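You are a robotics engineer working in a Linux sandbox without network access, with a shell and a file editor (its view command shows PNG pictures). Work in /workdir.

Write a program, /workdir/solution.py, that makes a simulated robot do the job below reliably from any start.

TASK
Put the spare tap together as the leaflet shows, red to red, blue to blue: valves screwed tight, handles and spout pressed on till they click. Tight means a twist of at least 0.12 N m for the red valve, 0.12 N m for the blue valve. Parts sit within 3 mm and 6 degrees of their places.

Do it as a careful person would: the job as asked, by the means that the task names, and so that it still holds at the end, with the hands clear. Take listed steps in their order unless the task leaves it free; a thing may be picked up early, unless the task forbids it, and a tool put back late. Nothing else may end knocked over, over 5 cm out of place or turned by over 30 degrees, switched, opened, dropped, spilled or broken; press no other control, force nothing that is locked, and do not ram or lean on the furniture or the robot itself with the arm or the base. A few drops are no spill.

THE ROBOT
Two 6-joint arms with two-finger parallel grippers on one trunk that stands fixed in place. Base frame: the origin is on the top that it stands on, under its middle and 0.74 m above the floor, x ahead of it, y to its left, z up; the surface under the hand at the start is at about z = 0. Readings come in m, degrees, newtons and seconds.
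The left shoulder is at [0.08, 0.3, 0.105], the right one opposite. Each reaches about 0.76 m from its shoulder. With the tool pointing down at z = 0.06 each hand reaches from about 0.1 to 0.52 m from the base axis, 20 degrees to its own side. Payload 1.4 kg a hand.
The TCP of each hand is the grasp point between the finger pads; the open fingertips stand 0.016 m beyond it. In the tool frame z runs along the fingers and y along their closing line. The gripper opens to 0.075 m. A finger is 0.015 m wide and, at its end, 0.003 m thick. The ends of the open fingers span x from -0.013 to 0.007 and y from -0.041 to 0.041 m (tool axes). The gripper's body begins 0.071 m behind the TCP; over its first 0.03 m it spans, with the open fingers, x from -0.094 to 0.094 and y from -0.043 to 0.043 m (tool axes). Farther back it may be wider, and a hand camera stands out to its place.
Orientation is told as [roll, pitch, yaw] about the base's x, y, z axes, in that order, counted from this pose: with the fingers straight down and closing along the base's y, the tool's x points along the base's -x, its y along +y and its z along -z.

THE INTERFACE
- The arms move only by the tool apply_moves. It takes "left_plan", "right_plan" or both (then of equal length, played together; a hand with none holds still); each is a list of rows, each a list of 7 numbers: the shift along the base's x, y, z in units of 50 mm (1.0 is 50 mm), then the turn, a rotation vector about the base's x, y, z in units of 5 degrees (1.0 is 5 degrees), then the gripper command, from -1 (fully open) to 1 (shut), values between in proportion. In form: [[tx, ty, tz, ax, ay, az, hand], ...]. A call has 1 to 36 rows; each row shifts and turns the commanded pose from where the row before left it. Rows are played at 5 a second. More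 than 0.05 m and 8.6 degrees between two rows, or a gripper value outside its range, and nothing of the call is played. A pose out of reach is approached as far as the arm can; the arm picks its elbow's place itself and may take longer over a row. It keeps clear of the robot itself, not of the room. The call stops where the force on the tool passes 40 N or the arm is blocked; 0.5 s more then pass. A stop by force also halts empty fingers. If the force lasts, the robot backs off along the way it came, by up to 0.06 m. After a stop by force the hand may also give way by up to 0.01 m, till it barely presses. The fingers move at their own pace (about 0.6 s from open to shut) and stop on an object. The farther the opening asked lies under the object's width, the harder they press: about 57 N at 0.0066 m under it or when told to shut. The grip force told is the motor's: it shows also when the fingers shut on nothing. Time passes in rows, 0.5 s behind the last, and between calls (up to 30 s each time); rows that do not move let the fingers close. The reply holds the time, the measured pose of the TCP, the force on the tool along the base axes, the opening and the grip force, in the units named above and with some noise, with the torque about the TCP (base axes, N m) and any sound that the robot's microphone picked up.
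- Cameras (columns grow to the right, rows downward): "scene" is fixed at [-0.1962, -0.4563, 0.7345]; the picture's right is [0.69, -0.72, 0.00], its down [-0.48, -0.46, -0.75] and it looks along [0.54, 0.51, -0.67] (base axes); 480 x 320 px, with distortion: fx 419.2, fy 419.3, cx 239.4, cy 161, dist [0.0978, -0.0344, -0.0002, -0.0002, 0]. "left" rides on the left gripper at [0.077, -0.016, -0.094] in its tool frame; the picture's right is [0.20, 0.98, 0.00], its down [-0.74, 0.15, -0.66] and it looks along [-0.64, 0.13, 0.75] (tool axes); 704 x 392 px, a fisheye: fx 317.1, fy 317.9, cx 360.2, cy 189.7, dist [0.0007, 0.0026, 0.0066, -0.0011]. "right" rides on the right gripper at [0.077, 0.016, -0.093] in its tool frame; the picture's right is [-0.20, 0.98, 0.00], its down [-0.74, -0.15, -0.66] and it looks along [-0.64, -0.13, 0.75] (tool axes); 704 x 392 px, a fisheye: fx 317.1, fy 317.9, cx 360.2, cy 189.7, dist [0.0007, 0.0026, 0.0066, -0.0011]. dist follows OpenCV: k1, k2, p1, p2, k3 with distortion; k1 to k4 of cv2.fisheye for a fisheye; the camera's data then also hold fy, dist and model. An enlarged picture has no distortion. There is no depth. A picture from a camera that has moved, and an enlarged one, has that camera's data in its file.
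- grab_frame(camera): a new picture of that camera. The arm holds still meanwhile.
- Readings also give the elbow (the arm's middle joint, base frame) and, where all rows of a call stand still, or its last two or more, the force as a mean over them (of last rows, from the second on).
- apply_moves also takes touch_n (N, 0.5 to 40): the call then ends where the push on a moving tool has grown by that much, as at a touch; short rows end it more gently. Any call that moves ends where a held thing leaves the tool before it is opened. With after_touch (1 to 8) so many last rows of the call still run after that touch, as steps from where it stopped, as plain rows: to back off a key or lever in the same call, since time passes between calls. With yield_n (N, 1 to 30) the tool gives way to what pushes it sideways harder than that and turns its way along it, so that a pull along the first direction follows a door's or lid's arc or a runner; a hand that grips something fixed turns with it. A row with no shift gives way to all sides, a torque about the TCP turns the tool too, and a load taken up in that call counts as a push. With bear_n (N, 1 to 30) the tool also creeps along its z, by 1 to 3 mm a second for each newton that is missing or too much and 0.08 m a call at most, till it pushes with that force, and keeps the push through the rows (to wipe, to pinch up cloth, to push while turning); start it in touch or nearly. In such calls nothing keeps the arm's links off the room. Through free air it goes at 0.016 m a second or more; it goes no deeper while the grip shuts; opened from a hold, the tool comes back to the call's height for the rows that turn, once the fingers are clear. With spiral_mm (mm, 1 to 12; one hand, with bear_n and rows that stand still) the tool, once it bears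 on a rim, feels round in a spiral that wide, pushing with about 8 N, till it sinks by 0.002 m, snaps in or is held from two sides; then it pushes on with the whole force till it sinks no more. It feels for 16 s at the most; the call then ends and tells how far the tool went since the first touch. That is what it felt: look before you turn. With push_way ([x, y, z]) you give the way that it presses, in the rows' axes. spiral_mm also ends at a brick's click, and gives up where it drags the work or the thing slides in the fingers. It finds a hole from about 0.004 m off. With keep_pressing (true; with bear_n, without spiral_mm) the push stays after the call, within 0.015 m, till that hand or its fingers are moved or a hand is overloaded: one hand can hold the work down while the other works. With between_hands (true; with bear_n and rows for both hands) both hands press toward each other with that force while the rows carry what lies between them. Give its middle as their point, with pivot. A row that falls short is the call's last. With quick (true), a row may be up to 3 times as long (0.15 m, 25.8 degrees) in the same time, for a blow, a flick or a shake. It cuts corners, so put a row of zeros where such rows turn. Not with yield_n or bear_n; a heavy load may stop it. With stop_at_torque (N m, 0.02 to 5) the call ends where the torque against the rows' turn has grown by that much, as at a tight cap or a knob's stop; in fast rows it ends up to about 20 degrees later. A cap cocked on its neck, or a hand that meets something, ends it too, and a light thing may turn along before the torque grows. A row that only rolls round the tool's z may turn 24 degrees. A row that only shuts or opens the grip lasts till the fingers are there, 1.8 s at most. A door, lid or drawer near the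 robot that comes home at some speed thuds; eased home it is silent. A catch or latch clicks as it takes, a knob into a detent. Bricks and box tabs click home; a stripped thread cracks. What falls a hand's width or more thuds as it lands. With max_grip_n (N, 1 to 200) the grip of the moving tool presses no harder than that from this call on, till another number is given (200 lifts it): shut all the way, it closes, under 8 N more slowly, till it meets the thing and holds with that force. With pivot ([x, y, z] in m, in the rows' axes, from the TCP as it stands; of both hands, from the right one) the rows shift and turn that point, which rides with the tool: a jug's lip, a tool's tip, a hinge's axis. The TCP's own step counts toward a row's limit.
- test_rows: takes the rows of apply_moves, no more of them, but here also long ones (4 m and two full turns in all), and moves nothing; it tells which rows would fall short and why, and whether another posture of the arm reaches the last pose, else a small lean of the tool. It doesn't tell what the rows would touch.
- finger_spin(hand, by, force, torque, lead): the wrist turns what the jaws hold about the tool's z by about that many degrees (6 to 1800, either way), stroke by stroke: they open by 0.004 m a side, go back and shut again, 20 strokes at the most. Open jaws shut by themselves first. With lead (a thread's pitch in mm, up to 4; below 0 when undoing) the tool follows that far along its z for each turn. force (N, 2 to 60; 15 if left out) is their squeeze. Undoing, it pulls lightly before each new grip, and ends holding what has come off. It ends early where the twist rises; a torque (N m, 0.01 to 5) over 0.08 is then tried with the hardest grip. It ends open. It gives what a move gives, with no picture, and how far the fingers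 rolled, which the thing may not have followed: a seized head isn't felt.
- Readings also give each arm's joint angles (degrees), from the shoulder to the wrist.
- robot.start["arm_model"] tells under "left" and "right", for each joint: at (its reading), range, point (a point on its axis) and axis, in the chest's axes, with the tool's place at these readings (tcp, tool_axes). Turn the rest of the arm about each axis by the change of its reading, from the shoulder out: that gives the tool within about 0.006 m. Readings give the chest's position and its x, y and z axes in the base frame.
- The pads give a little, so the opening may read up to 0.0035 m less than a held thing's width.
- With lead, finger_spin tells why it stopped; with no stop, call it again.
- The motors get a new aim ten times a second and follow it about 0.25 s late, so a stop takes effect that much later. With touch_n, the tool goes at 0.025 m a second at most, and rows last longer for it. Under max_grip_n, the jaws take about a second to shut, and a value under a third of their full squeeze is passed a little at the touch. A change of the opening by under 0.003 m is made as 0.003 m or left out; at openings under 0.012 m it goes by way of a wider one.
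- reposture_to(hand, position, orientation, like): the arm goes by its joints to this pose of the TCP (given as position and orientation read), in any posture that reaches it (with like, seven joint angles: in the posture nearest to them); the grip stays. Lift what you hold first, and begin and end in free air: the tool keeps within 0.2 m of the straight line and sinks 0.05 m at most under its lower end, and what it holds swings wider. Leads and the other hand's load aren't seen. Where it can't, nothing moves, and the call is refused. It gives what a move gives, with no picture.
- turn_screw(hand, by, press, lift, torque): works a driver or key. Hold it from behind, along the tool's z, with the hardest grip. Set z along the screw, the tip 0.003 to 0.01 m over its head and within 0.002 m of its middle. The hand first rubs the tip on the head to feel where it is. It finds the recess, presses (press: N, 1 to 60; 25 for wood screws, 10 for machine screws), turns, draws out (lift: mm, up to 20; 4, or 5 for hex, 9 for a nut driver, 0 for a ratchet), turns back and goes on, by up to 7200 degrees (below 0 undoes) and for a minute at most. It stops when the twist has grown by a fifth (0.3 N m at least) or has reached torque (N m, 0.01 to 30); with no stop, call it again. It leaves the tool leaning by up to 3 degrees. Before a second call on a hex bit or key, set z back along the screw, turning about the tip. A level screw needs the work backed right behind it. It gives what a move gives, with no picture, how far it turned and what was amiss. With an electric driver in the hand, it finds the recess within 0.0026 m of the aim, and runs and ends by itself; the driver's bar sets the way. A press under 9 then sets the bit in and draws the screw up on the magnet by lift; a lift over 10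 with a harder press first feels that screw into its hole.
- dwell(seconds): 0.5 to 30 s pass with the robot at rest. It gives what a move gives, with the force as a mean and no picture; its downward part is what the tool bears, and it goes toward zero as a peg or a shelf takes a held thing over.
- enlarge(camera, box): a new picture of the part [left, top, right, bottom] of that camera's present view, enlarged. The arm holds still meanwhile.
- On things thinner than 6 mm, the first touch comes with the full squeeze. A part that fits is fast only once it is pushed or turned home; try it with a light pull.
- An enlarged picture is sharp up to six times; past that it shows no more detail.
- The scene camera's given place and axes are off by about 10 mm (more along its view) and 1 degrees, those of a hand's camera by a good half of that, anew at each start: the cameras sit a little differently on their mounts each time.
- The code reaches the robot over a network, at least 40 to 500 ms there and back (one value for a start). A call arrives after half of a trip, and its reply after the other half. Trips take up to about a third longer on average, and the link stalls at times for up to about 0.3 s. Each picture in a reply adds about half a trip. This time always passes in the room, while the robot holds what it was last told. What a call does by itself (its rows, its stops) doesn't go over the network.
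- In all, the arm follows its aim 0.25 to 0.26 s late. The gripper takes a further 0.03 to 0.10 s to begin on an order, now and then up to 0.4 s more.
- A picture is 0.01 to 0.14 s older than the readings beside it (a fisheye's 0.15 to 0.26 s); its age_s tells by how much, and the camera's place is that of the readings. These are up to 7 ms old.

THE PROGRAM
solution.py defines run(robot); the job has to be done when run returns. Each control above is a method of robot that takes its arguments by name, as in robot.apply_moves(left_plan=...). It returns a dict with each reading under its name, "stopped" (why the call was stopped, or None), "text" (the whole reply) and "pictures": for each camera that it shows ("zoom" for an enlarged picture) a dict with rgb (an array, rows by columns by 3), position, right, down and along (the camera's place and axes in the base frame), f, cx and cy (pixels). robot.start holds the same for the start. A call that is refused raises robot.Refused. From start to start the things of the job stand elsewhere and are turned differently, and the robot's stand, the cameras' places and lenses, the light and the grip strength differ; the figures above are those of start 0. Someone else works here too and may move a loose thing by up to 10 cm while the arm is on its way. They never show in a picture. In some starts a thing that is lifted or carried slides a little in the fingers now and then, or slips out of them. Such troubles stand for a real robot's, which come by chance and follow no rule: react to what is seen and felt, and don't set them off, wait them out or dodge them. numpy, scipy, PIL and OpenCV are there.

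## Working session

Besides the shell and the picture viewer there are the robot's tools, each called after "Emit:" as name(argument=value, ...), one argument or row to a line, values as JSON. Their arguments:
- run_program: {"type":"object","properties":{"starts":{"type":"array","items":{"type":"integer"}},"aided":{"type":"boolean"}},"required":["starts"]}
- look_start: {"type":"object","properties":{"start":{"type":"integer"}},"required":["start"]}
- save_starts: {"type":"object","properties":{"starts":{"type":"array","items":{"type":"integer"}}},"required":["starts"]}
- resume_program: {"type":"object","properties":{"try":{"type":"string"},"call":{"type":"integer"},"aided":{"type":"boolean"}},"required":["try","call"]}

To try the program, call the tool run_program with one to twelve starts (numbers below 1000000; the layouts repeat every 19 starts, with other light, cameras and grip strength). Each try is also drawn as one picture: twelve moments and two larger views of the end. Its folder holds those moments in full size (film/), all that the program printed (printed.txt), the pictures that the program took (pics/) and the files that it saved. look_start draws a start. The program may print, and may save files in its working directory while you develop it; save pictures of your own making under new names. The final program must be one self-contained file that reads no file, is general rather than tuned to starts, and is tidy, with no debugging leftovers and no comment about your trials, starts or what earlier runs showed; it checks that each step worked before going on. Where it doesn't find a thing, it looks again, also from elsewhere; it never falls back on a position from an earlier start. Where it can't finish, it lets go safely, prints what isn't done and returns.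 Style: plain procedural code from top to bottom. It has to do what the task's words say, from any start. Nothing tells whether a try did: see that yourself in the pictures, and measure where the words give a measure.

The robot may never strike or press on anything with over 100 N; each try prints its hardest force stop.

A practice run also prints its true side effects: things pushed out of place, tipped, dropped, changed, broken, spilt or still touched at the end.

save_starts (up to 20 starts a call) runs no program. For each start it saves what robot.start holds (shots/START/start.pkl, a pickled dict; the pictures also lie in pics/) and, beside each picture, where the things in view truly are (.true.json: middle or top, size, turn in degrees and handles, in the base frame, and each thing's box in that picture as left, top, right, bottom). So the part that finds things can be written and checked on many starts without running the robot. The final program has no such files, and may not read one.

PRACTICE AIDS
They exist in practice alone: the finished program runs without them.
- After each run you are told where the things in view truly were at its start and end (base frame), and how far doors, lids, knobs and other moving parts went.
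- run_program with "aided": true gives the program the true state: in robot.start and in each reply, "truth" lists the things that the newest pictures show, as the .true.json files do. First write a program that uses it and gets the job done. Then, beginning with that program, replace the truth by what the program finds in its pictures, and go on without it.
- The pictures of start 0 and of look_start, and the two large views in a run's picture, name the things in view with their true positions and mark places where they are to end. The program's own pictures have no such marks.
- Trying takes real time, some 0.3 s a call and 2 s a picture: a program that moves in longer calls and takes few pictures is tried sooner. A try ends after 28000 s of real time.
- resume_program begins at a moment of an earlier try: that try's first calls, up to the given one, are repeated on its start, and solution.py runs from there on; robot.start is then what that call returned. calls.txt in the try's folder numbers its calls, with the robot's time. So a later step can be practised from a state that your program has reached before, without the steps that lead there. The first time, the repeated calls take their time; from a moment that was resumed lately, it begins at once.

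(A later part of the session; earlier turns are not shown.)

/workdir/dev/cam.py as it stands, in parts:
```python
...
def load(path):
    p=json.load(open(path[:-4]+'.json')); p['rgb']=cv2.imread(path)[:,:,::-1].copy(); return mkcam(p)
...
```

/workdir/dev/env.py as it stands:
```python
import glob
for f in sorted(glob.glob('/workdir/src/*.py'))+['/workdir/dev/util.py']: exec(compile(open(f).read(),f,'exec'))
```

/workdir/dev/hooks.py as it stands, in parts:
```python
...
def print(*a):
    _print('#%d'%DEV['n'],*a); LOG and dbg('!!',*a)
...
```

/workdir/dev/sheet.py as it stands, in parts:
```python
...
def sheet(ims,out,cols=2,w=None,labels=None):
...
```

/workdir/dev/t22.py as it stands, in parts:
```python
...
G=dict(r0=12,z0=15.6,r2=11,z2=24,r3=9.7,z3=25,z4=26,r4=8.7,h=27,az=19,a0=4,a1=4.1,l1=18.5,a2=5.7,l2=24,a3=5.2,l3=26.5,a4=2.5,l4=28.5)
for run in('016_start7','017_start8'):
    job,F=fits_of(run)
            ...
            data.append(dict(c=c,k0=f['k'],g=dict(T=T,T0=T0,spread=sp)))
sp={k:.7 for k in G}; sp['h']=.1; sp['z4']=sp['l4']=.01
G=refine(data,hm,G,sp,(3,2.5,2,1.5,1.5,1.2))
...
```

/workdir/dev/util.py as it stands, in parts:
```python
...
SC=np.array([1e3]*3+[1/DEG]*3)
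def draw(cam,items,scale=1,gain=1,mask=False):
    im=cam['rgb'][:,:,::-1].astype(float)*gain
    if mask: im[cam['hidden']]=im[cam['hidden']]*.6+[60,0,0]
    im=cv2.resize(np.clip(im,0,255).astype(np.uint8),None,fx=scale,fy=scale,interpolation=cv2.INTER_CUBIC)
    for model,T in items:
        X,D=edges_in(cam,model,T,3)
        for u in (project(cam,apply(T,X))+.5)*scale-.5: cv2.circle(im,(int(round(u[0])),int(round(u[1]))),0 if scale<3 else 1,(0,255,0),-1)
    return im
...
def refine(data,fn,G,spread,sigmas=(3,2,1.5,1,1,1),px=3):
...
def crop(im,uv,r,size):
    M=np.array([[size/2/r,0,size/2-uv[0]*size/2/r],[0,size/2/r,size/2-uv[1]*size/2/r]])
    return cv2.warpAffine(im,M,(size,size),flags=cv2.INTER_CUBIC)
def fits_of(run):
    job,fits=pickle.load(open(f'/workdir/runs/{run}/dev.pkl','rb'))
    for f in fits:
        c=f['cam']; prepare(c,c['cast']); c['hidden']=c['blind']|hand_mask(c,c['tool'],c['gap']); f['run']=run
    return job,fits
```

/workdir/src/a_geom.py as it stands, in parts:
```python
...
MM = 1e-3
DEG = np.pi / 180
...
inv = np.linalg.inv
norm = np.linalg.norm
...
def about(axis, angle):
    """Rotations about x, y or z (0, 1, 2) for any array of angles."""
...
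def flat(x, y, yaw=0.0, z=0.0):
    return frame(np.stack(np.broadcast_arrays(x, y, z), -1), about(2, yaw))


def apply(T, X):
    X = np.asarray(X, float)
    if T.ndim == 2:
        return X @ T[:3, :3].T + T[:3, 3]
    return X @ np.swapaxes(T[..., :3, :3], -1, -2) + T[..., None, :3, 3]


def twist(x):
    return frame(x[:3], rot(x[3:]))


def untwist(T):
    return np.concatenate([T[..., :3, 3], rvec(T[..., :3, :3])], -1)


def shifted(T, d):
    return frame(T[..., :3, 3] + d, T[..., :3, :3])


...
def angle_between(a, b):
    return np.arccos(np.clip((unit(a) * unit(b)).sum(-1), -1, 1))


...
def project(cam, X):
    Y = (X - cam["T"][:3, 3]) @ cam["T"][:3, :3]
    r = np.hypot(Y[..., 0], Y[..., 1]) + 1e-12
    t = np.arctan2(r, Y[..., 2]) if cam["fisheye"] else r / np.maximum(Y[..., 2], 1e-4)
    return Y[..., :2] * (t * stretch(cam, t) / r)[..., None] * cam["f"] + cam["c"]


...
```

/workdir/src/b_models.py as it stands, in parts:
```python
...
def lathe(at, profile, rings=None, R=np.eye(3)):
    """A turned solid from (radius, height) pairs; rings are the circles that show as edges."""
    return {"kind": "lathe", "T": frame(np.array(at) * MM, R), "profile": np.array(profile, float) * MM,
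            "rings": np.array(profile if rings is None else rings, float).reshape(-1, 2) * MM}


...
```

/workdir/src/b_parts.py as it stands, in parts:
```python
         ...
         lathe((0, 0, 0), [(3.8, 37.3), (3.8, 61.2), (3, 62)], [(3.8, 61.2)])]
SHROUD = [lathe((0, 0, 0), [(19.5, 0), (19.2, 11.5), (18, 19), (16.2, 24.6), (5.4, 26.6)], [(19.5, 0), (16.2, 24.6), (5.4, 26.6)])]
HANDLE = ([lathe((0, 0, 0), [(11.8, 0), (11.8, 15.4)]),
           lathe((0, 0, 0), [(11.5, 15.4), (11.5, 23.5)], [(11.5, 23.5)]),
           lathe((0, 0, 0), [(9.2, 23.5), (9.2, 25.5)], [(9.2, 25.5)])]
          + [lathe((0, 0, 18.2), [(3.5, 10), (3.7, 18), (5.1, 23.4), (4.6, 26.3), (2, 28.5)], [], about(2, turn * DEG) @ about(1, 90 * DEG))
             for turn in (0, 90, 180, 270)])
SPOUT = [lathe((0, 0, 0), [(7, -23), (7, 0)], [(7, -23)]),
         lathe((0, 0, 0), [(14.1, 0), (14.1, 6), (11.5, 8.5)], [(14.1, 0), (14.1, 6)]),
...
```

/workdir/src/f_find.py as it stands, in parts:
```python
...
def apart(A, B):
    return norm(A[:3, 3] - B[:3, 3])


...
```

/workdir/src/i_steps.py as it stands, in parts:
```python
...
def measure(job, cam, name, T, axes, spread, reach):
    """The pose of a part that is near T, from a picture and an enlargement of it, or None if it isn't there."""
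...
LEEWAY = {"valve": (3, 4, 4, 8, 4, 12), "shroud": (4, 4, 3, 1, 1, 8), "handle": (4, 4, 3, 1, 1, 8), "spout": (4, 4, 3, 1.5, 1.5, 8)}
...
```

View /workdir/v/s.png

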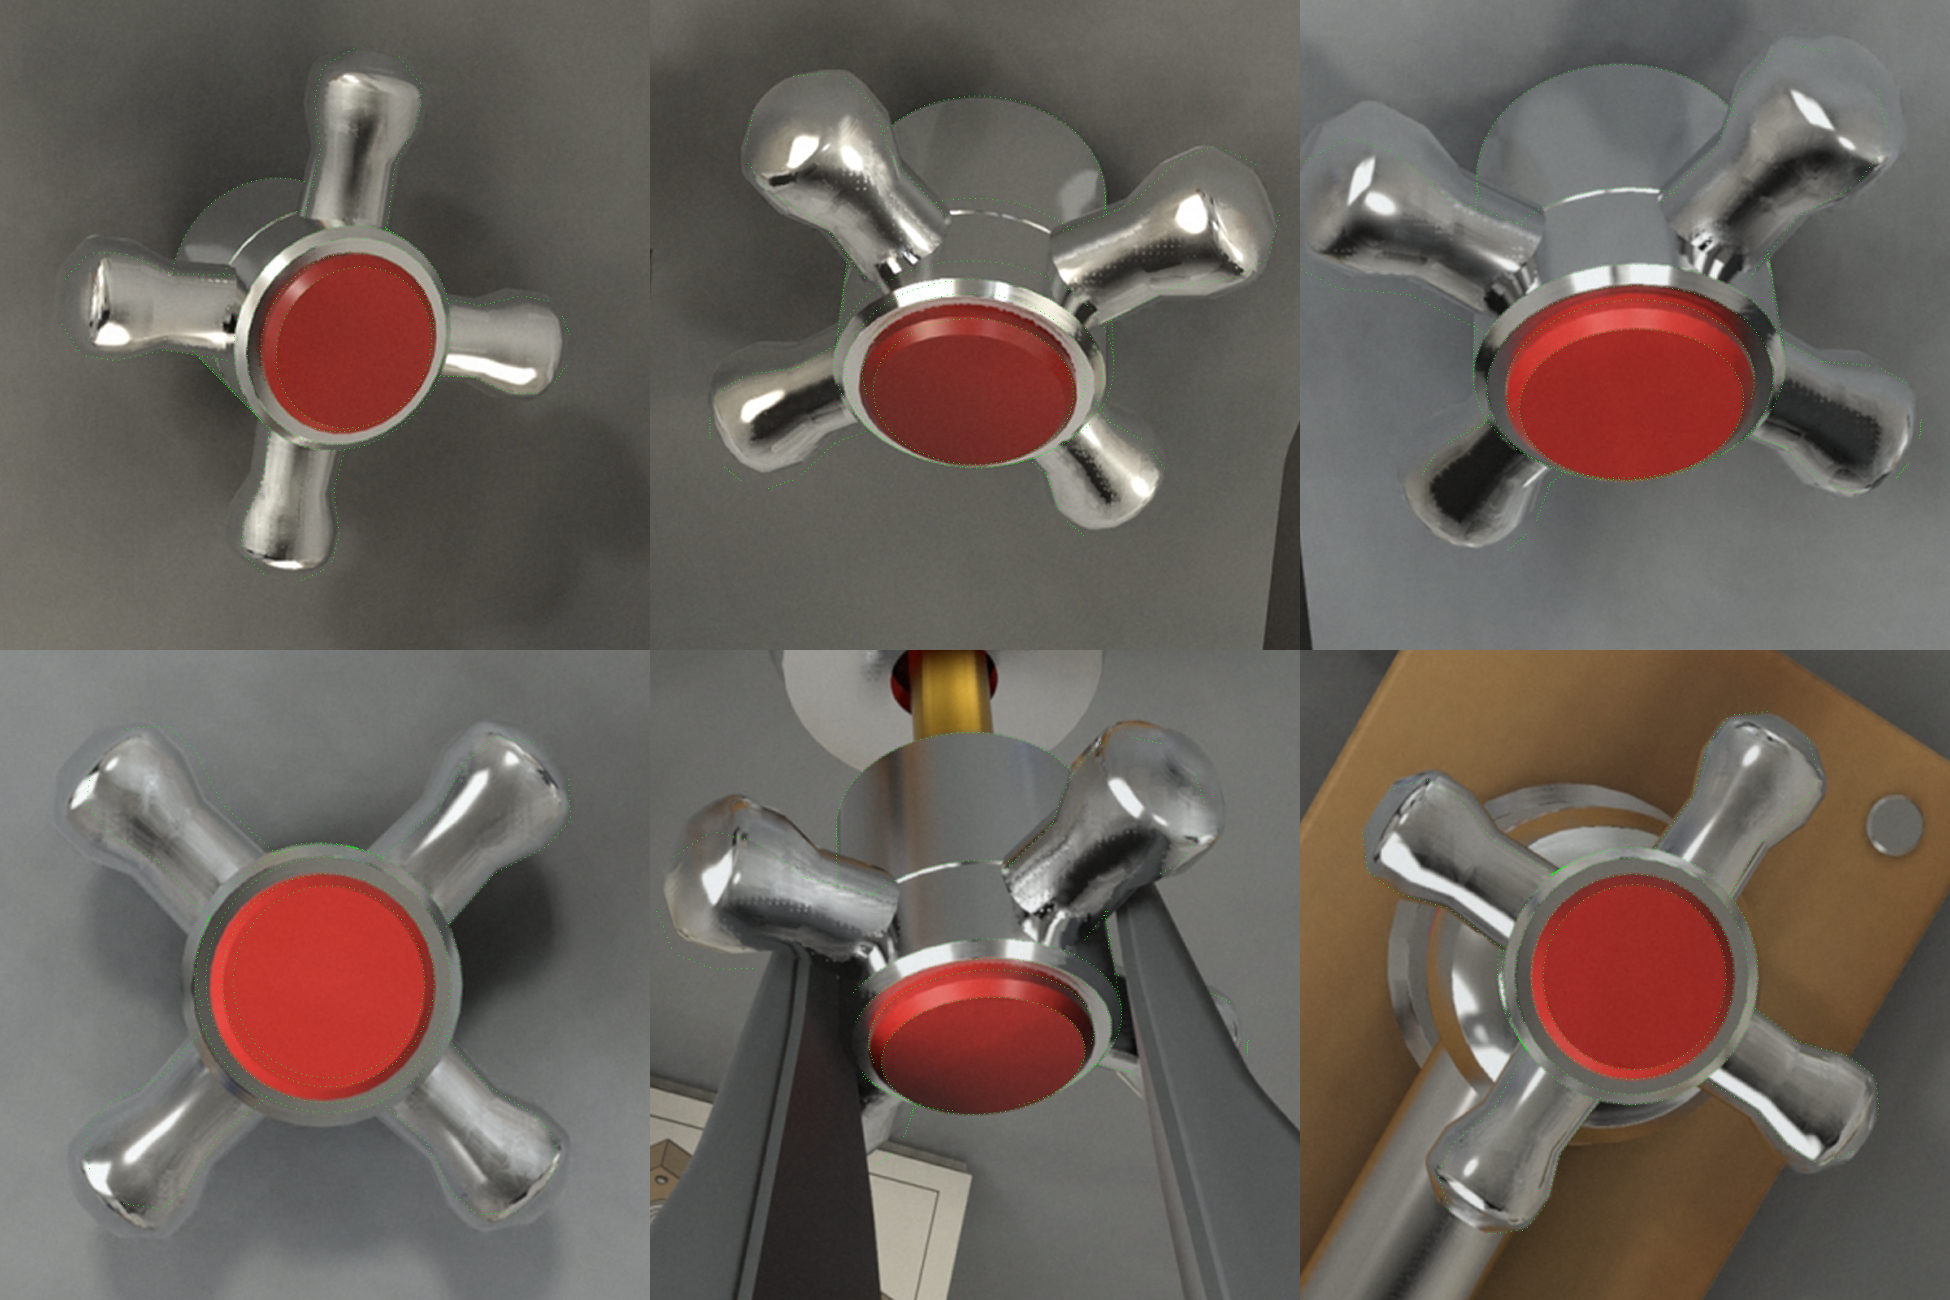

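```bash
cd /workdir && cat > /tmp/a.py <<'E'
exec(open('/workdir/dev/env.py').read())
job,F=fits_of('017_start8'); f=[f for f in F if f['k']==143][0]; c=f['cam']
T=flat(.29548,-.04483,-4.2*DEG,.106)
# rectify at arm height
g=np.arange(-32,32,.05)*MM; X,Y=np.meshgrid(g,g)
P=apply(T,np.dstack([X,Y,0*X+.0186]).reshape(-1,3)).reshape(len(g),len(g),3)
im=cv2.remap(c['rgb'][:,:,::-1].copy(),project(c,P).astype(np.float32),None,cv2.INTER_CUBIC)
for k in range(-32,33,2):
    p=int((k+32)/.05); col=(0,255,0) if k%10==0 else (255,255,0)
    for q in range(0,1280,8): im[min(p,1279),q]=col; im[q,min(p,1279)]=col
cv2.imwrite('v/s.png',im)
E
python3 /tmp/a.py
```

```text
(no output)
```

View /workdir/v/s.png

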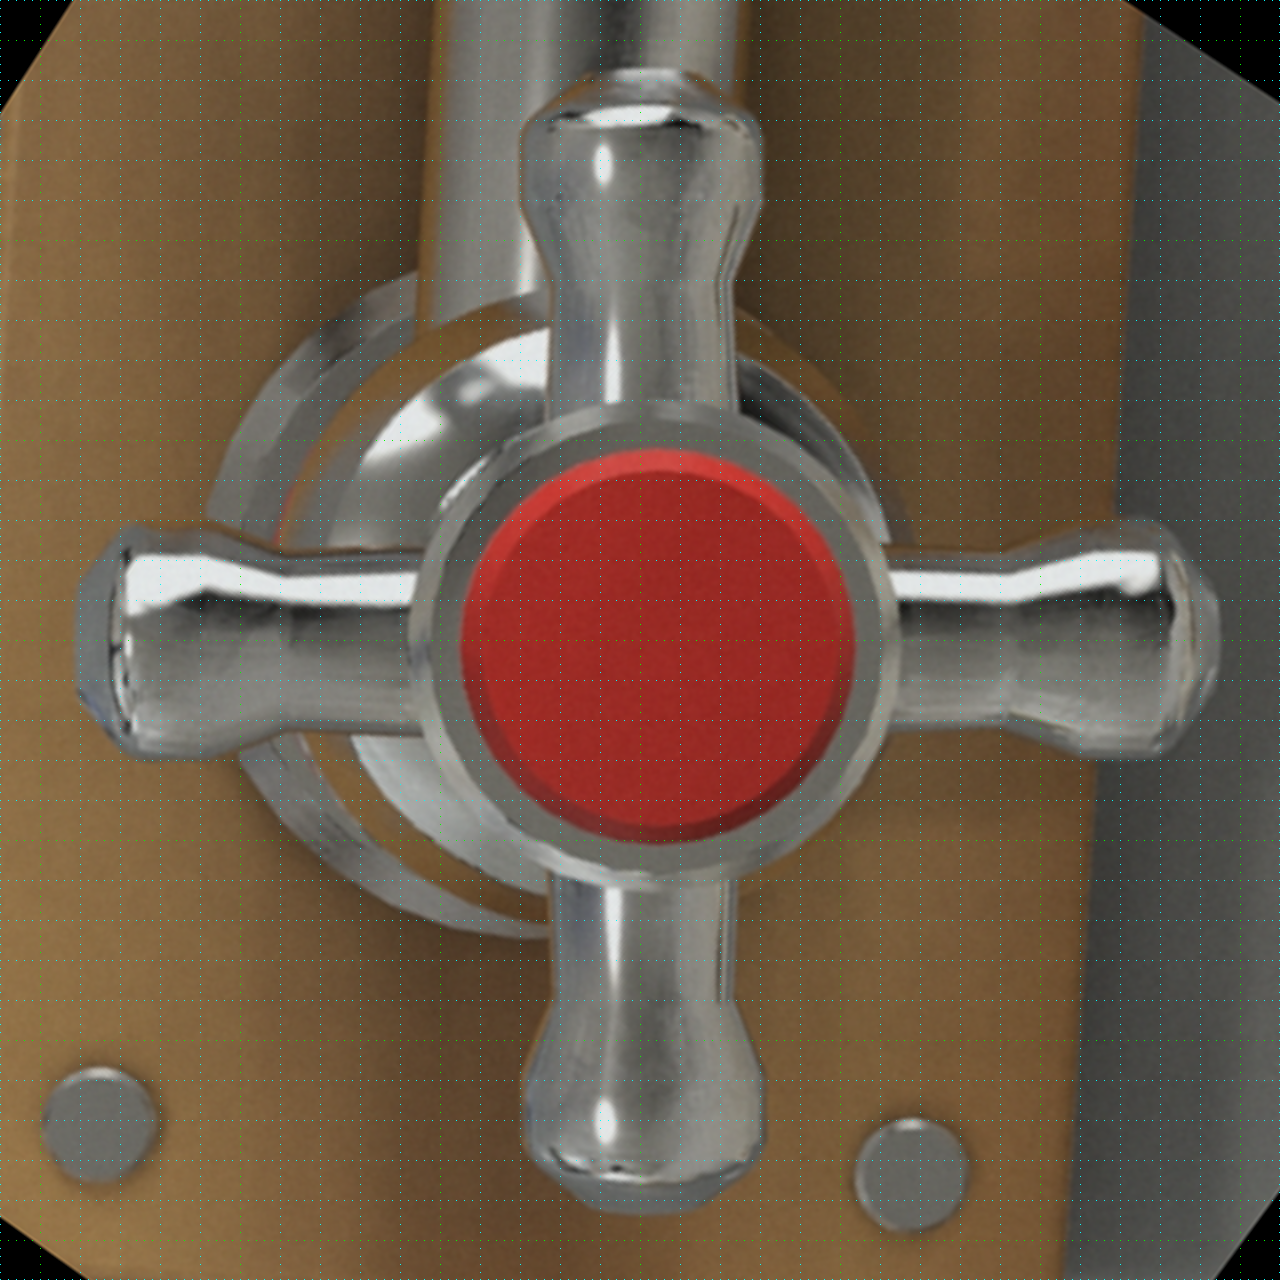

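```bash
cd /workdir && sed -i 's/^G=dict(r0=12.*/G=dict(r0=12,z0=15.4,r2=11,z2=23.8,r3=9.5,z3=24.9,z4=26,r4=8.5,h=26.9,az=18.5,a0=4.7,a1=4.4,l1=18,a2=5.9,l2=22,a3=5.9,l3=25.3,a4=3,l4=28.5)/; s/^sp={k:.7 for k in G}; /sp={k:.7 if k[0] not in "al" or k=="az" else .001 for k in G}; /' dev/t22.py && python3 dev/t22.py
```

```text
quality 0.57 dict(r0=11.93, z0=15.30, r2=10.89, z2=23.63, r3=9.45, z3=24.74, z4=26.00, r4=8.44, h=26.70, az=17.32, a0=4.70, a1=4.40, l1=18.00, a2=5.90, l2=22.00, a3=5.90, l3=25.30, a4=3.00, l4=28.49)
unsure {}
105 [544.56 321.91  -8.29] 60.30347260549564 [-24.83  -5.28  92.05] 0.3855355754275922
109 [549.47 321.89 -10.41] 61.02605860482188 [-1.97 -0.06 42.67] 0.3644347152707498
111 [549.35 321.86  22.9 ] -28.18630377005245 [ 2.18  0.28 30.53] 0.5429826534575486
114 [280.76  62.04 131.74] -89.24748991141277 [ 2.26  0.07 29.91] 0.4791816050417188
117 [282.85  60.49 123.31] -89.02511300385865 [ 2.28  0.26 30.49] 0.6428393358065954
117 [118.16 111.66   2.81] 37.125374581481246 [-37.06   2.7   79.24] 0.5083905576756241
120 [117.5 111.4   3.5] 38.32833543777805 [ 0.51  0.9  59.88] 0.537859781679029
122 [116.63 111.81   3.87] 38.28695300276059 [ 5.7   1.62 39.91] 0.5323735855241514
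124 [117.43 112.61  -7.32] 34.97318374963975 [-35.18 -13.49 104.14] 0.3115497274980751
126 [116.86 111.27   3.84] 34.144337167714774 [ 0.13 -0.07 57.64] 0.5170336488302897
128 [117.45 111.02   3.38] 34.11601685837795 [ 1.22 -0.6  49.63] 0.490126815987068
130 [116.47 109.63  38.08] 28.794620792329003 [ 2.61 -0.03 29.62] 0.5229984483235609
133 [293.64 -42.   136.59] 0.3793235513810656 [ 2.67  0.   29.57] 0.5755074174705367
136 [296.48 -43.88 123.33] -2.943130015030851 [ 2.61 -0.01 29.65] 0.6146130332957652
139 [297.51 -44.07 123.44] -5.286173192636493 [ 2.62  0.   29.66] 0.6224207573230711
143 [295.54 -44.89 107.18] -4.239126621479073 [-23.78  -6.88  80.75] 0.680988703437288
147 [295.7  -44.61 107.21] -4.244591853795999 [-21.73  -4.62  80.95] 0.6561326446407668
151 [295.81 -44.56 107.46] -4.365124767791482 [-22.26  -5.04  80.32] 0.6621838318424226
155 [295.51 -44.87 107.14] -4.3656602738187615 [-21.76  -4.96  80.75] 0.6628940171040896
163 [295.24 -44.28 107.54] -4.128446148887661 [-20.59  -4.95  80.59] 0.6606226437017685
167 [295.35 -44.19 107.2 ] -4.2195677958637825 [-21.09  -5.3   81.6 ] 0.6547120583193439
```

```bash
cd /workdir && python3 - <<'E'
s=open('src/b_parts.py').read()
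a=s.index('HANDLE = ('); b=s.index('SPOUT = [')
s=s[:a]+'''HANDLE = ([lathe((0, 0, 0), [(12, 0), (12, 23.7), (10.95, 24.8)], [(12, 0), (12, 15.35), (12, 23.7), (10.95, 24.8)]),
           lathe((0, 0, 0), [(9.5, 24.8), (9.5, 25.9), (8.5, 26.8)], [(9.5, 24.8), (8.5, 26.8)])]
          + [lathe((0, 0, 17.4), [(4.7, 10), (4.4, 18), (5.9, 22), (5.9, 25.3), (3, 28.5)], [], about(2, turn * DEG) @ about(1, 90 * DEG))
             for turn in (0, 90, 180, 270)])
'''+s[b:]
open('src/b_parts.py','w').write(s)
E
cat > /tmp/a.py <<'E'
exec(open('/workdir/dev/env.py').read())
ims=[]
for run in('016_start7','017_start7','017_start8'):
    job,F=fits_of(run)
    for p,f in zip(F,F[1:]):
        if f['name']=='shroud' and not f['cam']['fisheye']:
            c=f['cam']; T=f['T']
            print(run,f['k'],round(f['q'],2),T[:3,3]*1e3,c['gap'],np.round(angle_between(c['T'][:3,3]-T[:3,3],T[:3,2])/DEG),round(apart(c['T'],T),3))
            if run=='017_start8' and f['k'] in(57,59,61,63,68,79,89,91,114,100,94,96) or (run=='017_start7' and f['k'] in (53,55,60,73)): 
                ims.append(crop(draw(c,[(SHROUD,T)],2),2*project(c,apply(T,[0,0,.014])),400,600)); cv2.putText(ims[-1],str(f['k']),(5,30),0,1,(0,255,255),2)
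sheet(ims[:9],'v/s.png',3)
E
python3 /tmp/a.py
```

```text
016_start7 52 0.67 [139.67 212.75   2.91] 0.075 4.0 0.213
016_start7 54 0.65 [139.84 211.34   3.09] 0.066 29.0 0.177
016_start7 56 0.64 [139.37 211.07   2.57] 0.066 32.0 0.158
016_start7 58 0.55 [138.64 211.89  37.5 ] 0.0378 37.0 0.143
016_start7 61 0.65 [276.93  64.59 133.33] 0.0378 37.0 0.143
016_start7 64 0.62 [282.    64.5  123.38] 0.0378 37.0 0.143
016_start7 67 0.63 [280.69  64.39 124.2 ] 0.0378 37.0 0.143
016_start7 70 0.64 [279.35  63.93 100.45] 0.0378 37.0 0.143
016_start7 73 0.61 [279.15  62.92  99.95] 0.0378 37.0 0.143
016_start7 76 0.63 [277.93  62.5   99.58] 0.0378 37.0 0.143
016_start7 79 0.39 [206.98 320.3   -9.89] 0.0748 3.0 0.225
016_start7 81 0.34 [203.77 319.48  -1.25] 0.0658 20.0 0.168
016_start7 83 0.7 [201.41 316.43   3.06] 0.0658 26.0 0.154
016_start7 85 0.43 [201.7  317.61  37.54] 0.0376 27.0 0.145
016_start7 88 0.7 [281.98 -93.59 133.11] 0.0375 27.0 0.145
016_start7 91 0.69 [285.03 -93.29 125.22] 0.0375 27.0 0.145
016_start7 94 0.69 [284.68 -93.47 125.22] 0.0375 27.0 0.145
016_start7 97 0.6 [283.31 -94.3  101.36] 0.0375 27.0 0.145
016_start7 100 0.65 [282.21 -93.79 100.27] 0.0375 27.0 0.145
016_start7 103 0.65 [283.18 -94.42 101.75] 0.0375 27.0 0.145
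017_start7 50 0.67 [201.37 313.97   3.  ] 0.075 5.0 0.209
017_start7 53 0.68 [201.93 316.09   2.9 ] 0.066 27.0 0.18
017_start7 55 0.69 [201.82 315.68   2.75] 0.066 33.0 0.158
017_start7 57 0.43 [202.36 315.88  37.26] 0.0376 37.0 0.144
017_start7 60 0.66 [279.34  65.76 132.86] 0.0373 37.0 0.144
017_start7 63 0.65 [278.44  62.86 125.96] 0.0373 37.0 0.144
017_start7 66 0.66 [278.47  63.   126.02] 0.0373 37.0 0.144
017_start7 69 0.64 [277.74  62.92 101.15] 0.0373 37.0 0.144
017_start7 73 0.76 [276.63  62.81  79.53] 0.075 4.0 0.191
017_start7 77 0.75 [277.31  62.95  80.07] 0.075 4.0 0.19
017_start7 81 0.75 [278.48  63.04  80.27] 0.075 4.0 0.188
017_start7 85 0.75 [278.39  63.71  79.71] 0.075 4.0 0.191
017_start7 89 0.76 [278.78  62.86  80.31] 0.075 6.0 0.19
017_start7 93 0.76 [278.76  62.97  79.84] 0.075 6.0 0.19
017_start7 97 0.7 [279.49  63.55  79.91] 0.075 5.0 0.19
017_start7 101 0.78 [278.77  63.19  80.2 ] 0.075 6.0 0.189
017_start8 53 0.69 [400.45 -45.44   4.27] 0.075 4.0 0.213
017_start8 56 0.72 [401.31 -45.87   2.42] 0.0662 20.0 0.173
017_start8 58 0.66 [401.25 -45.51   2.21] 0.0662 25.0 0.148
017_start8 60 0.5 [402.61 -44.66  35.67] 0.0375 29.0 0.134
017_start8 63 0.63 [296.02 -44.13 134.52] 0.0375 29.0 0.134
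017_start8 66 0.62 [294.64 -44.21 126.5 ] 0.0375 29.0 0.134
017_start8 69 0.62 [294.49 -44.1  126.47] 0.0375 29.0 0.134
017_start8 72 0.64 [296.53 -44.05 101.88] 0.0375 29.0 0.134
017_start8 75 0.63 [294.33 -44.68 101.02] 0.0375 29.0 0.134
017_start8 79 0.78 [294.78 -44.55  79.05] 0.075 4.0 0.191
017_start8 83 0.78 [294.85 -44.66  78.98] 0.075 4.0 0.191
017_start8 85 0.67 [401.66 104.77   2.94] 0.075 5.0 0.212
017_start8 88 0.68 [401.5  104.6    4.16] 0.0659 12.0 0.167
017_start8 90 0.68 [403.27 103.17   3.31] 0.0659 15.0 0.15
017_start8 92 0.51 [403.45 102.9   39.06] 0.0378 20.0 0.136
017_start8 95 0.68 [ 292.39 -199.52  128.88] 0.0378 20.0 0.136
017_start8 98 0.72 [ 293.99 -202.55  125.02] 0.0378 20.0 0.136
017_start8 101 0.68 [ 293.34 -199.93  126.1 ] 0.0378 20.0 0.136
017_start8 104 0.7 [ 292.19 -200.55  125.06] 0.0378 20.0 0.136
017_start8 107 0.68 [ 292.24 -200.51  124.9 ] 0.0378 20.0 0.136
017_start8 110 0.73 [ 292.93 -200.17  100.17] 0.0378 20.0 0.136
017_start8 114 0.75 [ 293.34 -201.98   79.61] 0.0748 4.0 0.19
```

View /workdir/v/s.png

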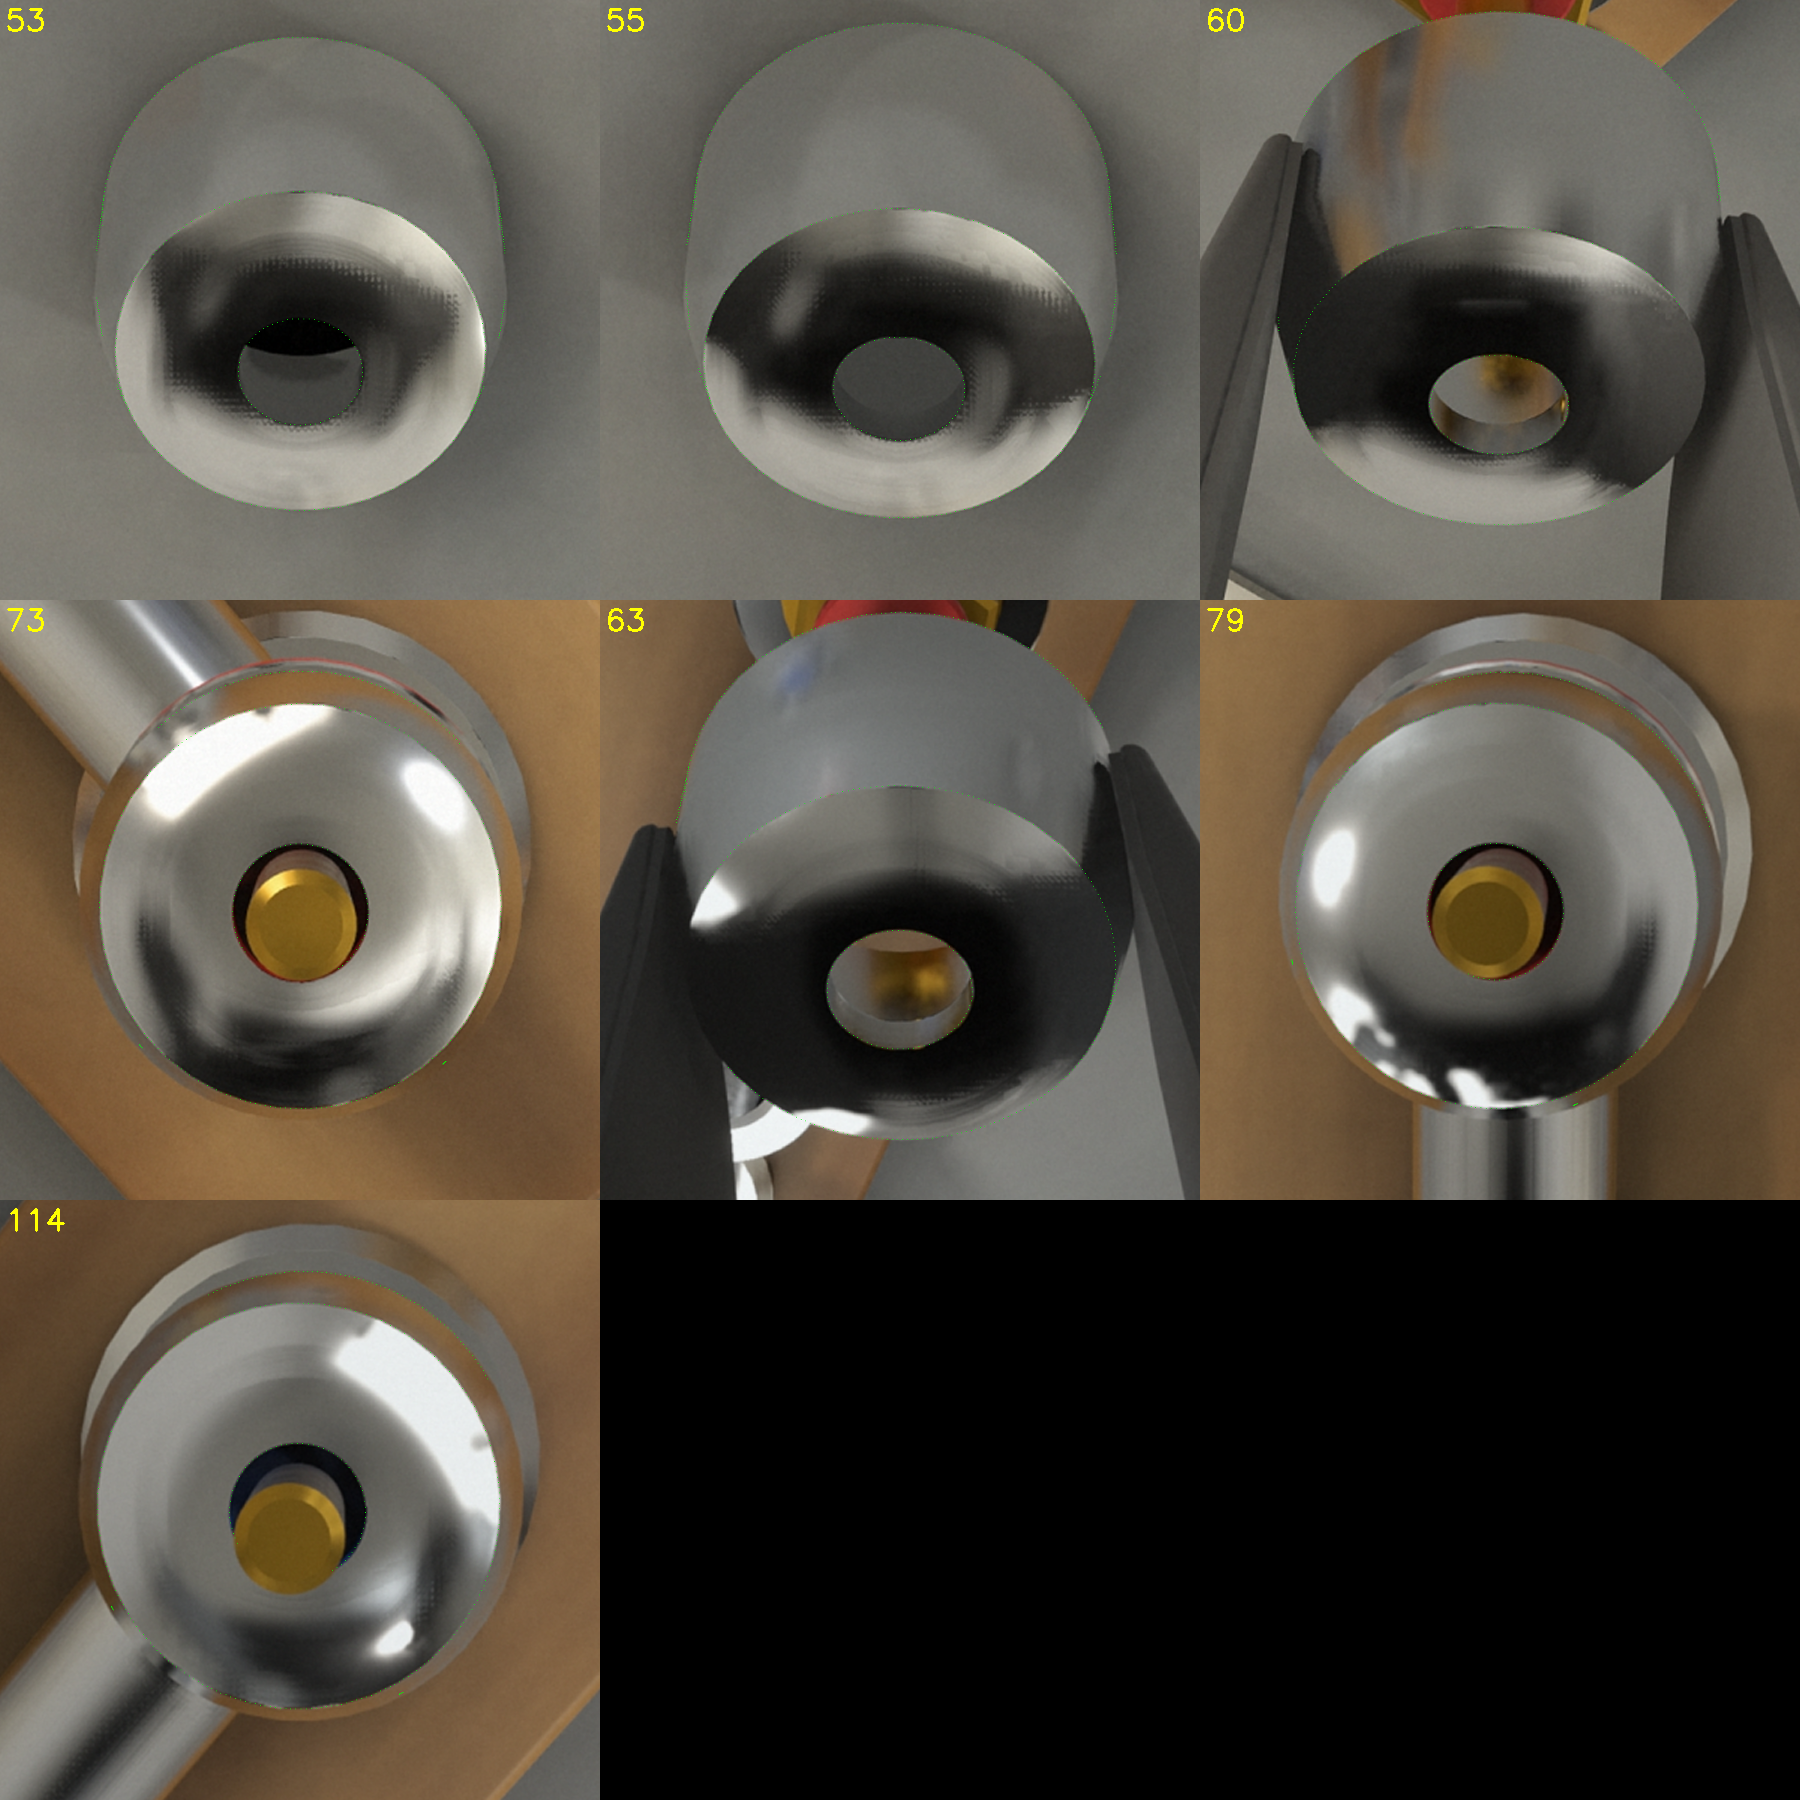

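```bash
cd /workdir && cat > dev/t23.py <<'E'
exec(open('/workdir/dev/env.py').read())
def sm(g): return [lathe((0,0,0),[(g['r0'],0),(g['ra'],11.5),(g['rb'],19),(g['r1'],g['z1']),(g['hr'],g['h'])],[(g['r0'],0),(g['r1'],g['z1']),(g['hr'],g['h'])])]
G=dict(r0=19.8,ra=19.5,rb=18.3,r1=16.5,z1=25,hr=5.5,h=27); data=[]
for run in('016_start7','017_start7','017_start8'):
    job,F=fits_of(run)
    for p,f in zip(F,F[1:]):
        if f['name']=='shroud' and not f['cam']['fisheye'] and f['q']>.55:
            c=f['cam']; T=f['T']; eye=c['T'][:3,3]; T=shifted(T,(T[:3,3]-eye)*.018)
            T0=T.copy(); sp=np.r_[[.01]*3,[1*DEG]*2,1*DEG]
            if T[2,3]<.01: T0[2,3]=0; sp[2]=.0015
            if .07<T[2,3]<.085: T0[2,3]=p['T0'][2,3]; sp[2]=.0006
            data.append(dict(c=c,k0=f['k'],g=dict(T=T,T0=T0,spread=sp)))
G=refine(data,sm,G,{k:.7 for k in G},(2.5,2,1.5,1.5,1.2))
print([(round(d['g']['T'][2,3]*1e3,1),round(d['g']['T0'][2,3]*1e3,1)) for d in data if d['g']['spread'][2]<.005])
print([round((inv(d['c']['tool'])@d['g']['T'])[2,3]*1e3,1) for d in data if d['c']['gap']<.05])
E
python3 dev/t23.py
```

```text
quality 0.73 dict(r0=19.85, ra=19.54, rb=18.56, r1=16.48, z1=25.36, hr=5.58, h=27.44)
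unsure {}
[(np.float64(-1.2), np.float64(0.0)), (np.float64(-0.2), np.float64(0.0)), (np.float64(-0.3), np.float64(0.0)), (np.float64(0.1), np.float64(0.0)), (np.float64(-1.1), np.float64(0.0)), (np.float64(-0.5), np.float64(0.0)), (np.float64(-0.1), np.float64(0.0)), (np.float64(76.0), np.float64(75.9)), (np.float64(76.5), np.float64(76.1)), (np.float64(76.6), np.float64(76.6)), (np.float64(76.0), np.float64(76.1)), (np.float64(76.6), np.float64(76.3)), (np.float64(76.2), np.float64(76.2)), (np.float64(76.2), np.float64(76.0)), (np.float64(76.5), np.float64(76.3)), (np.float64(0.2), np.float64(0.0)), (np.float64(-0.9), np.float64(0.0)), (np.float64(-0.7), np.float64(0.0)), (np.float64(75.4), np.float64(76.1)), (np.float64(75.4), np.float64(76.2)), (np.float64(-1.1), np.float64(0.0)), (np.float64(0.9), np.float64(0.0)), (np.float64(0.4), np.float64(0.0)), (np.float64(76.1), np.float64(78.1))]
[np.float64(23.8), np.float64(23.8), np.float64(23.8), np.float64(23.8), np.float64(23.8), np.float64(23.7), np.float64(24.3), np.float64(24.3), np.float64(24.3), np.float64(24.4), np.float64(24.4), np.float64(24.4), np.float64(24.0), np.float64(23.9), np.float64(23.9), np.float64(24.0), np.float64(24.2), np.float64(24.2), np.float64(24.2), np.float64(24.1), np.float64(24.1), np.float64(24.4), np.float64(24.3), np.float64(24.3), np.float64(24.2), np.float64(24.3), np.float64(24.2)]
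```

```bash
cd /workdir && python3 - <<'E'
s=open('src/b_parts.py').read()
a=s.index('SHROUD = '); b=s.index('HANDLE = (')
s=s[:a]+'''SHROUD = [lathe((0, 0, 0), [(19.85, 0), (19.55, 11.5), (18.55, 19), (16.5, 25.3), (5.55, 27.4)], [(19.85, 0), (16.5, 25.3), (5.55, 27.4)])]
'''+s[b:]
open('src/b_parts.py','w').write(s)
E
cat > dev/t24.py <<'E'
exec(open('/workdir/dev/env.py').read())
rng=np.random.default_rng(0)
def screened(job,cam,name): return cam
kinds=sys.argv[1].split(',')
for run in sys.argv[2:]:
    job,F=fits_of(run)
    for p,f in zip(F,F[1:]):
        if f['name'] in kinds and not f['cam']['fisheye']:
            kind=f['name']; name=kind
            held=p['cam']['gap']<.04 and apart(p['cam']['tool'],f['T'])<.05
            has_its_colour=lambda *a:True
            look_closer=lambda *a:f['cam']
            out=[];t=time.time()
            for k in range(4):
                d=rng.normal(size=6)*np.array([2,1,2,.7,2,3] if held else [3,3,3,.7,.7,3])/SC
                T=p['axes']@twist(d)@inv(p['axes'])@p['T0']
                qs=[]; show=lambda cam,m,T,q,*a:qs.append(q)
                R=measure(job,p['cam'],name,T,p['axes']@twist(d),(4,1.5,4,2,8,12) if held else LEEWAY[kind],24)
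                if R is not None: out.append(np.r_[qs[0],qs[-1],untwist(inv(f['T'])@R)*SC])
            out=np.array(out); best=out[out[:,1].argmax()]
            print(run[:3],f['k'],'held' if held else 'free',len(out),'q',out[:,0].round(2),out[:,1].round(2),'err',np.array([norm(o[2:5]-best[2:5]) for o in out]).round(1),'yaw',np.ptp(out[:,7]).round(1),'%.1fs'%((time.time()-t)/4))
E
python3 dev/t24.py handle 016_start7 017_start8
```

```text
016 105 free 4 q [0.59 0.59 0.59 0.59] [0.53 0.54 0.54 0.53] err [0.1 0.  0.  0.1] yaw 1.1 0.4s
016 107 free 4 q [0.58 0.58 0.58 0.58] [0.14 0.14 0.14 0.14] err [0.  0.8 0.9 0.4] yaw 0.5 0.4s
016 109 free 4 q [0.59 0.59 0.59 0.59] [0.58 0.58 0.58 0.58] err [0. 0. 0. 0.] yaw 0.1 0.4s
016 111 held 4 q [0.48 0.48 0.49 0.48] [0.52 0.55 0.53 0.55] err [0.1 0.  0.1 0. ] yaw 9.8 0.4s
016 114 held 4 q [0.54 0.54 0.55 0.54] [0.61 0.61 0.61 0.61] err [0. 0. 0. 0.] yaw 0.0 0.4s
016 117 held 4 q [0.54 0.55 0.54 0.54] [0.63 0.63 0.63 0.63] err [0. 0. 0. 0.] yaw 0.0 0.4s
017 117 free 4 q [0.49 0.49 0.49 0.48] [0.33 0.32 0.5  0.51] err [5.9 4.8 0.2 0. ] yaw 0.8 0.4s
017 120 free 4 q [0.51 0.47 0.52 0.5 ] [0.54 0.53 0.54 0.54] err [0. 0. 0. 0.] yaw 0.1 0.4s
017 122 free 4 q [0.46 0.44 0.43 0.45] [0.54 0.55 0.55 0.55] err [0. 0. 0. 0.] yaw 0.0 0.5s
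017 124 free 4 q [0.45 0.46 0.44 0.45] [0.27 0.29 0.32 0.26] err [3.9 2.8 0.  2.6] yaw 1.3 0.4s
017 126 free 4 q [0.5  0.47 0.48 0.47] [0.53 0.53 0.53 0.53] err [0. 0. 0. 0.] yaw 0.0 0.4s
017 128 free 4 q [0.48 0.48 0.48 0.48] [0.5  0.51 0.5  0.5 ] err [0. 0. 0. 0.] yaw 0.3 0.5s
017 130 held 4 q [0.47 0.47 0.47 0.46] [0.54 0.54 0.54 0.53] err [0.  0.  0.  0.1] yaw 1.5 0.4s
017 133 held 4 q [0.54 0.54 0.54 0.54] [0.57 0.57 0.57 0.56] err [0. 0. 0. 0.] yaw 0.0 0.4s
017 136 held 4 q [0.54 0.54 0.55 0.54] [0.61 0.61 0.61 0.61] err [0. 0. 0. 0.] yaw 0.0 0.4s
017 139 held 4 q [0.54 0.54 0.54 0.55] [0.61 0.61 0.61 0.61] err [0. 0. 0. 0.] yaw 0.0 0.4s
017 143 free 4 q [0.58 0.57 0.59 0.58] [0.67 0.67 0.67 0.66] err [0.  0.1 0.  0. ] yaw 0.0 0.4s
017 147 free 4 q [0.59 0.59 0.57 0.57] [0.65 0.65 0.65 0.65] err [0.  0.1 0.1 0. ] yaw 0.0 0.4s
017 151 free 4 q [0.59 0.58 0.57 0.58] [0.65 0.65 0.65 0.65] err [0.1 0.  0.  0.1] yaw 0.0 0.4s
017 155 free 4 q [0.58 0.57 0.55 0.58] [0.64 0.64 0.65 0.64] err [0.  0.  0.  0.5] yaw 0.1 0.3s
017 159 free 4 q [0.57 0.59 0.58 0.61] [0.65 0.65 0.65 0.65] err [0.1 0.1 0.  0.1] yaw 0.0 0.4s
017 163 free 4 q [0.56 0.55 0.56 0.56] [0.65 0.65 0.65 0.65] err [0.  0.  0.1 0. ] yaw 0.0 0.4s
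017 167 free 4 q [0.59 0.58 0.59 0.58] [0.65 0.65 0.64 0.65] err [0.1 0.  0.1 0.1] yaw 0.0 0.3s
```

```bash
cd /workdir && ls runs/016_start7/d10[5-9]*; ls runs/016_start7/pics | tail -32 | tr '\n' ' '; python3 - <<'E'
import json,glob,numpy as np
for run in('016_start7','017_start7','017_start8'):
    fs=sorted(glob.glob(f'/workdir/runs/{run}/pics/*.json'))
    prev=None;out=[]
    for f in fs:
        if 'true' in f: continue
        d=json.load(open(f))
        if 'zoom' in f and prev: out.append((f.split('/')[-1][:3],round(float(np.linalg.norm(np.subtract(d['position'],prev['position'])))*1e3,1)))
        prev=d
    print([o for o in out if o[1]>.3],len(out))
E
```

```text
runs/016_start7/d105_376_handle.jpg
runs/016_start7/d106_380_handle.jpg
runs/016_start7/d107_381_handle.jpg
runs/016_start7/d108_385_handle.jpg
runs/016_start7/d109_386_handle.jpg
410_zoom.json 410_zoom.png 412_left.json 412_left.png 413_zoom.json 413_zoom.png 419_left.json 419_left.png 420_zoom.json 420_zoom.png 425_left.json 425_left.png 426_zoom.json 426_zoom.png 430_left.json 430_left.png 431_zoom.json 431_zoom.png 437_left.json 437_left.png 438_zoom.json 438_zoom.png 440_left.json 440_left.png 441_zoom.json 441_zoom.png 444_left.json 444_left.png 445_zoom.json 445_zoom.png 454_left.json 454_left.png [('047', 0.4), ('405', 0.4)] 43
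[] 32
[] 58
```

```bash
cd /workdir && cat > /tmp/a.py <<'E'
exec(open('/workdir/dev/env.py').read())
job,F=fits_of('016_start7'); ims=[]
for k in(106,107):
    f=[f for f in F if f['k']==k][0]; c=f['cam']; T=[f for f in F if f['k']==106][0]['T']
    ims.append(crop(draw(c,[(HANDLE,T)],3),3*project(c,apply(T,[0,0,.018])),3*c['f'][0]*.25,700))
sheet(ims,'v/s.png',2)
E
python3 /tmp/a.py; sed -n 378,390p runs/016_start7/calls.txt | cut -c1-200; grep -h age runs/016_start7/pics/40[45]*.json runs/016_start7/pics/41[0-3]*.json | cut -c1-500
```

```text
378 620.2 s apply_moves
379 621.2 s apply_moves
380 621.2 s grab_frame
381 621.5 s enlarge
382 622.9 s apply_moves
383 623.9 s apply_moves
384 624.8 s apply_moves
385 624.9 s grab_frame
386 625.2 s enlarge
387 626.5 s apply_moves
388 627.5 s apply_moves
389 628.5 s apply_moves
390 629.6 s apply_moves
{"position": [0.3422, -0.0879, 0.2396], "right": [0.2085, -0.9713, 0.114], "down": [-0.8362, -0.1166, 0.5359], "along": [-0.5072, -0.2071, -0.8365], "f": 317.1, "cx": 360.2, "cy": 189.7, "fy": 317.9, "dist": [0.0007, 0.0026, 0.0066, -0.0011], "model": "fisheye", "age_s": 0.169}
{"position": [0.3422, -0.088, 0.2392], "right": [0.2086, -0.9715, 0.1129], "down": [-0.836, -0.1172, 0.5361], "along": [-0.5076, -0.2062, -0.8365], "f": 1404.4, "cx": 362.5, "cy": 398.3, "age_s": 0.162}
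{"position": [0.3411, -0.0857, 0.239], "right": [0.2091, -0.97, 0.1243], "down": [-0.8413, -0.1137, 0.5284], "along": [-0.4985, -0.2149, -0.8398], "f": 1404.4, "cx": 362.5, "cy": 398.3, "age_s": 0.186}
{"position": [0.342, -0.0869, 0.2412], "right": [0.2093, -0.9705, 0.12], "down": [-0.8417, -0.1163, 0.5273], "along": [-0.4978, -0.2114, -0.8412], "f": 317.1, "cx": 360.2, "cy": 189.7, "fy": 317.9, "dist": [0.0007, 0.0026, 0.0066, -0.0011], "model": "fisheye", "age_s": 0.17}
{"position": [0.342, -0.0869, 0.2412], "right": [0.2093, -0.9705, 0.1201], "down": [-0.8417, -0.1163, 0.5273], "along": [-0.4978, -0.2114, -0.8412], "f": 1404.4, "cx": 362.5, "cy": 398.3, "age_s": 0.185}
```

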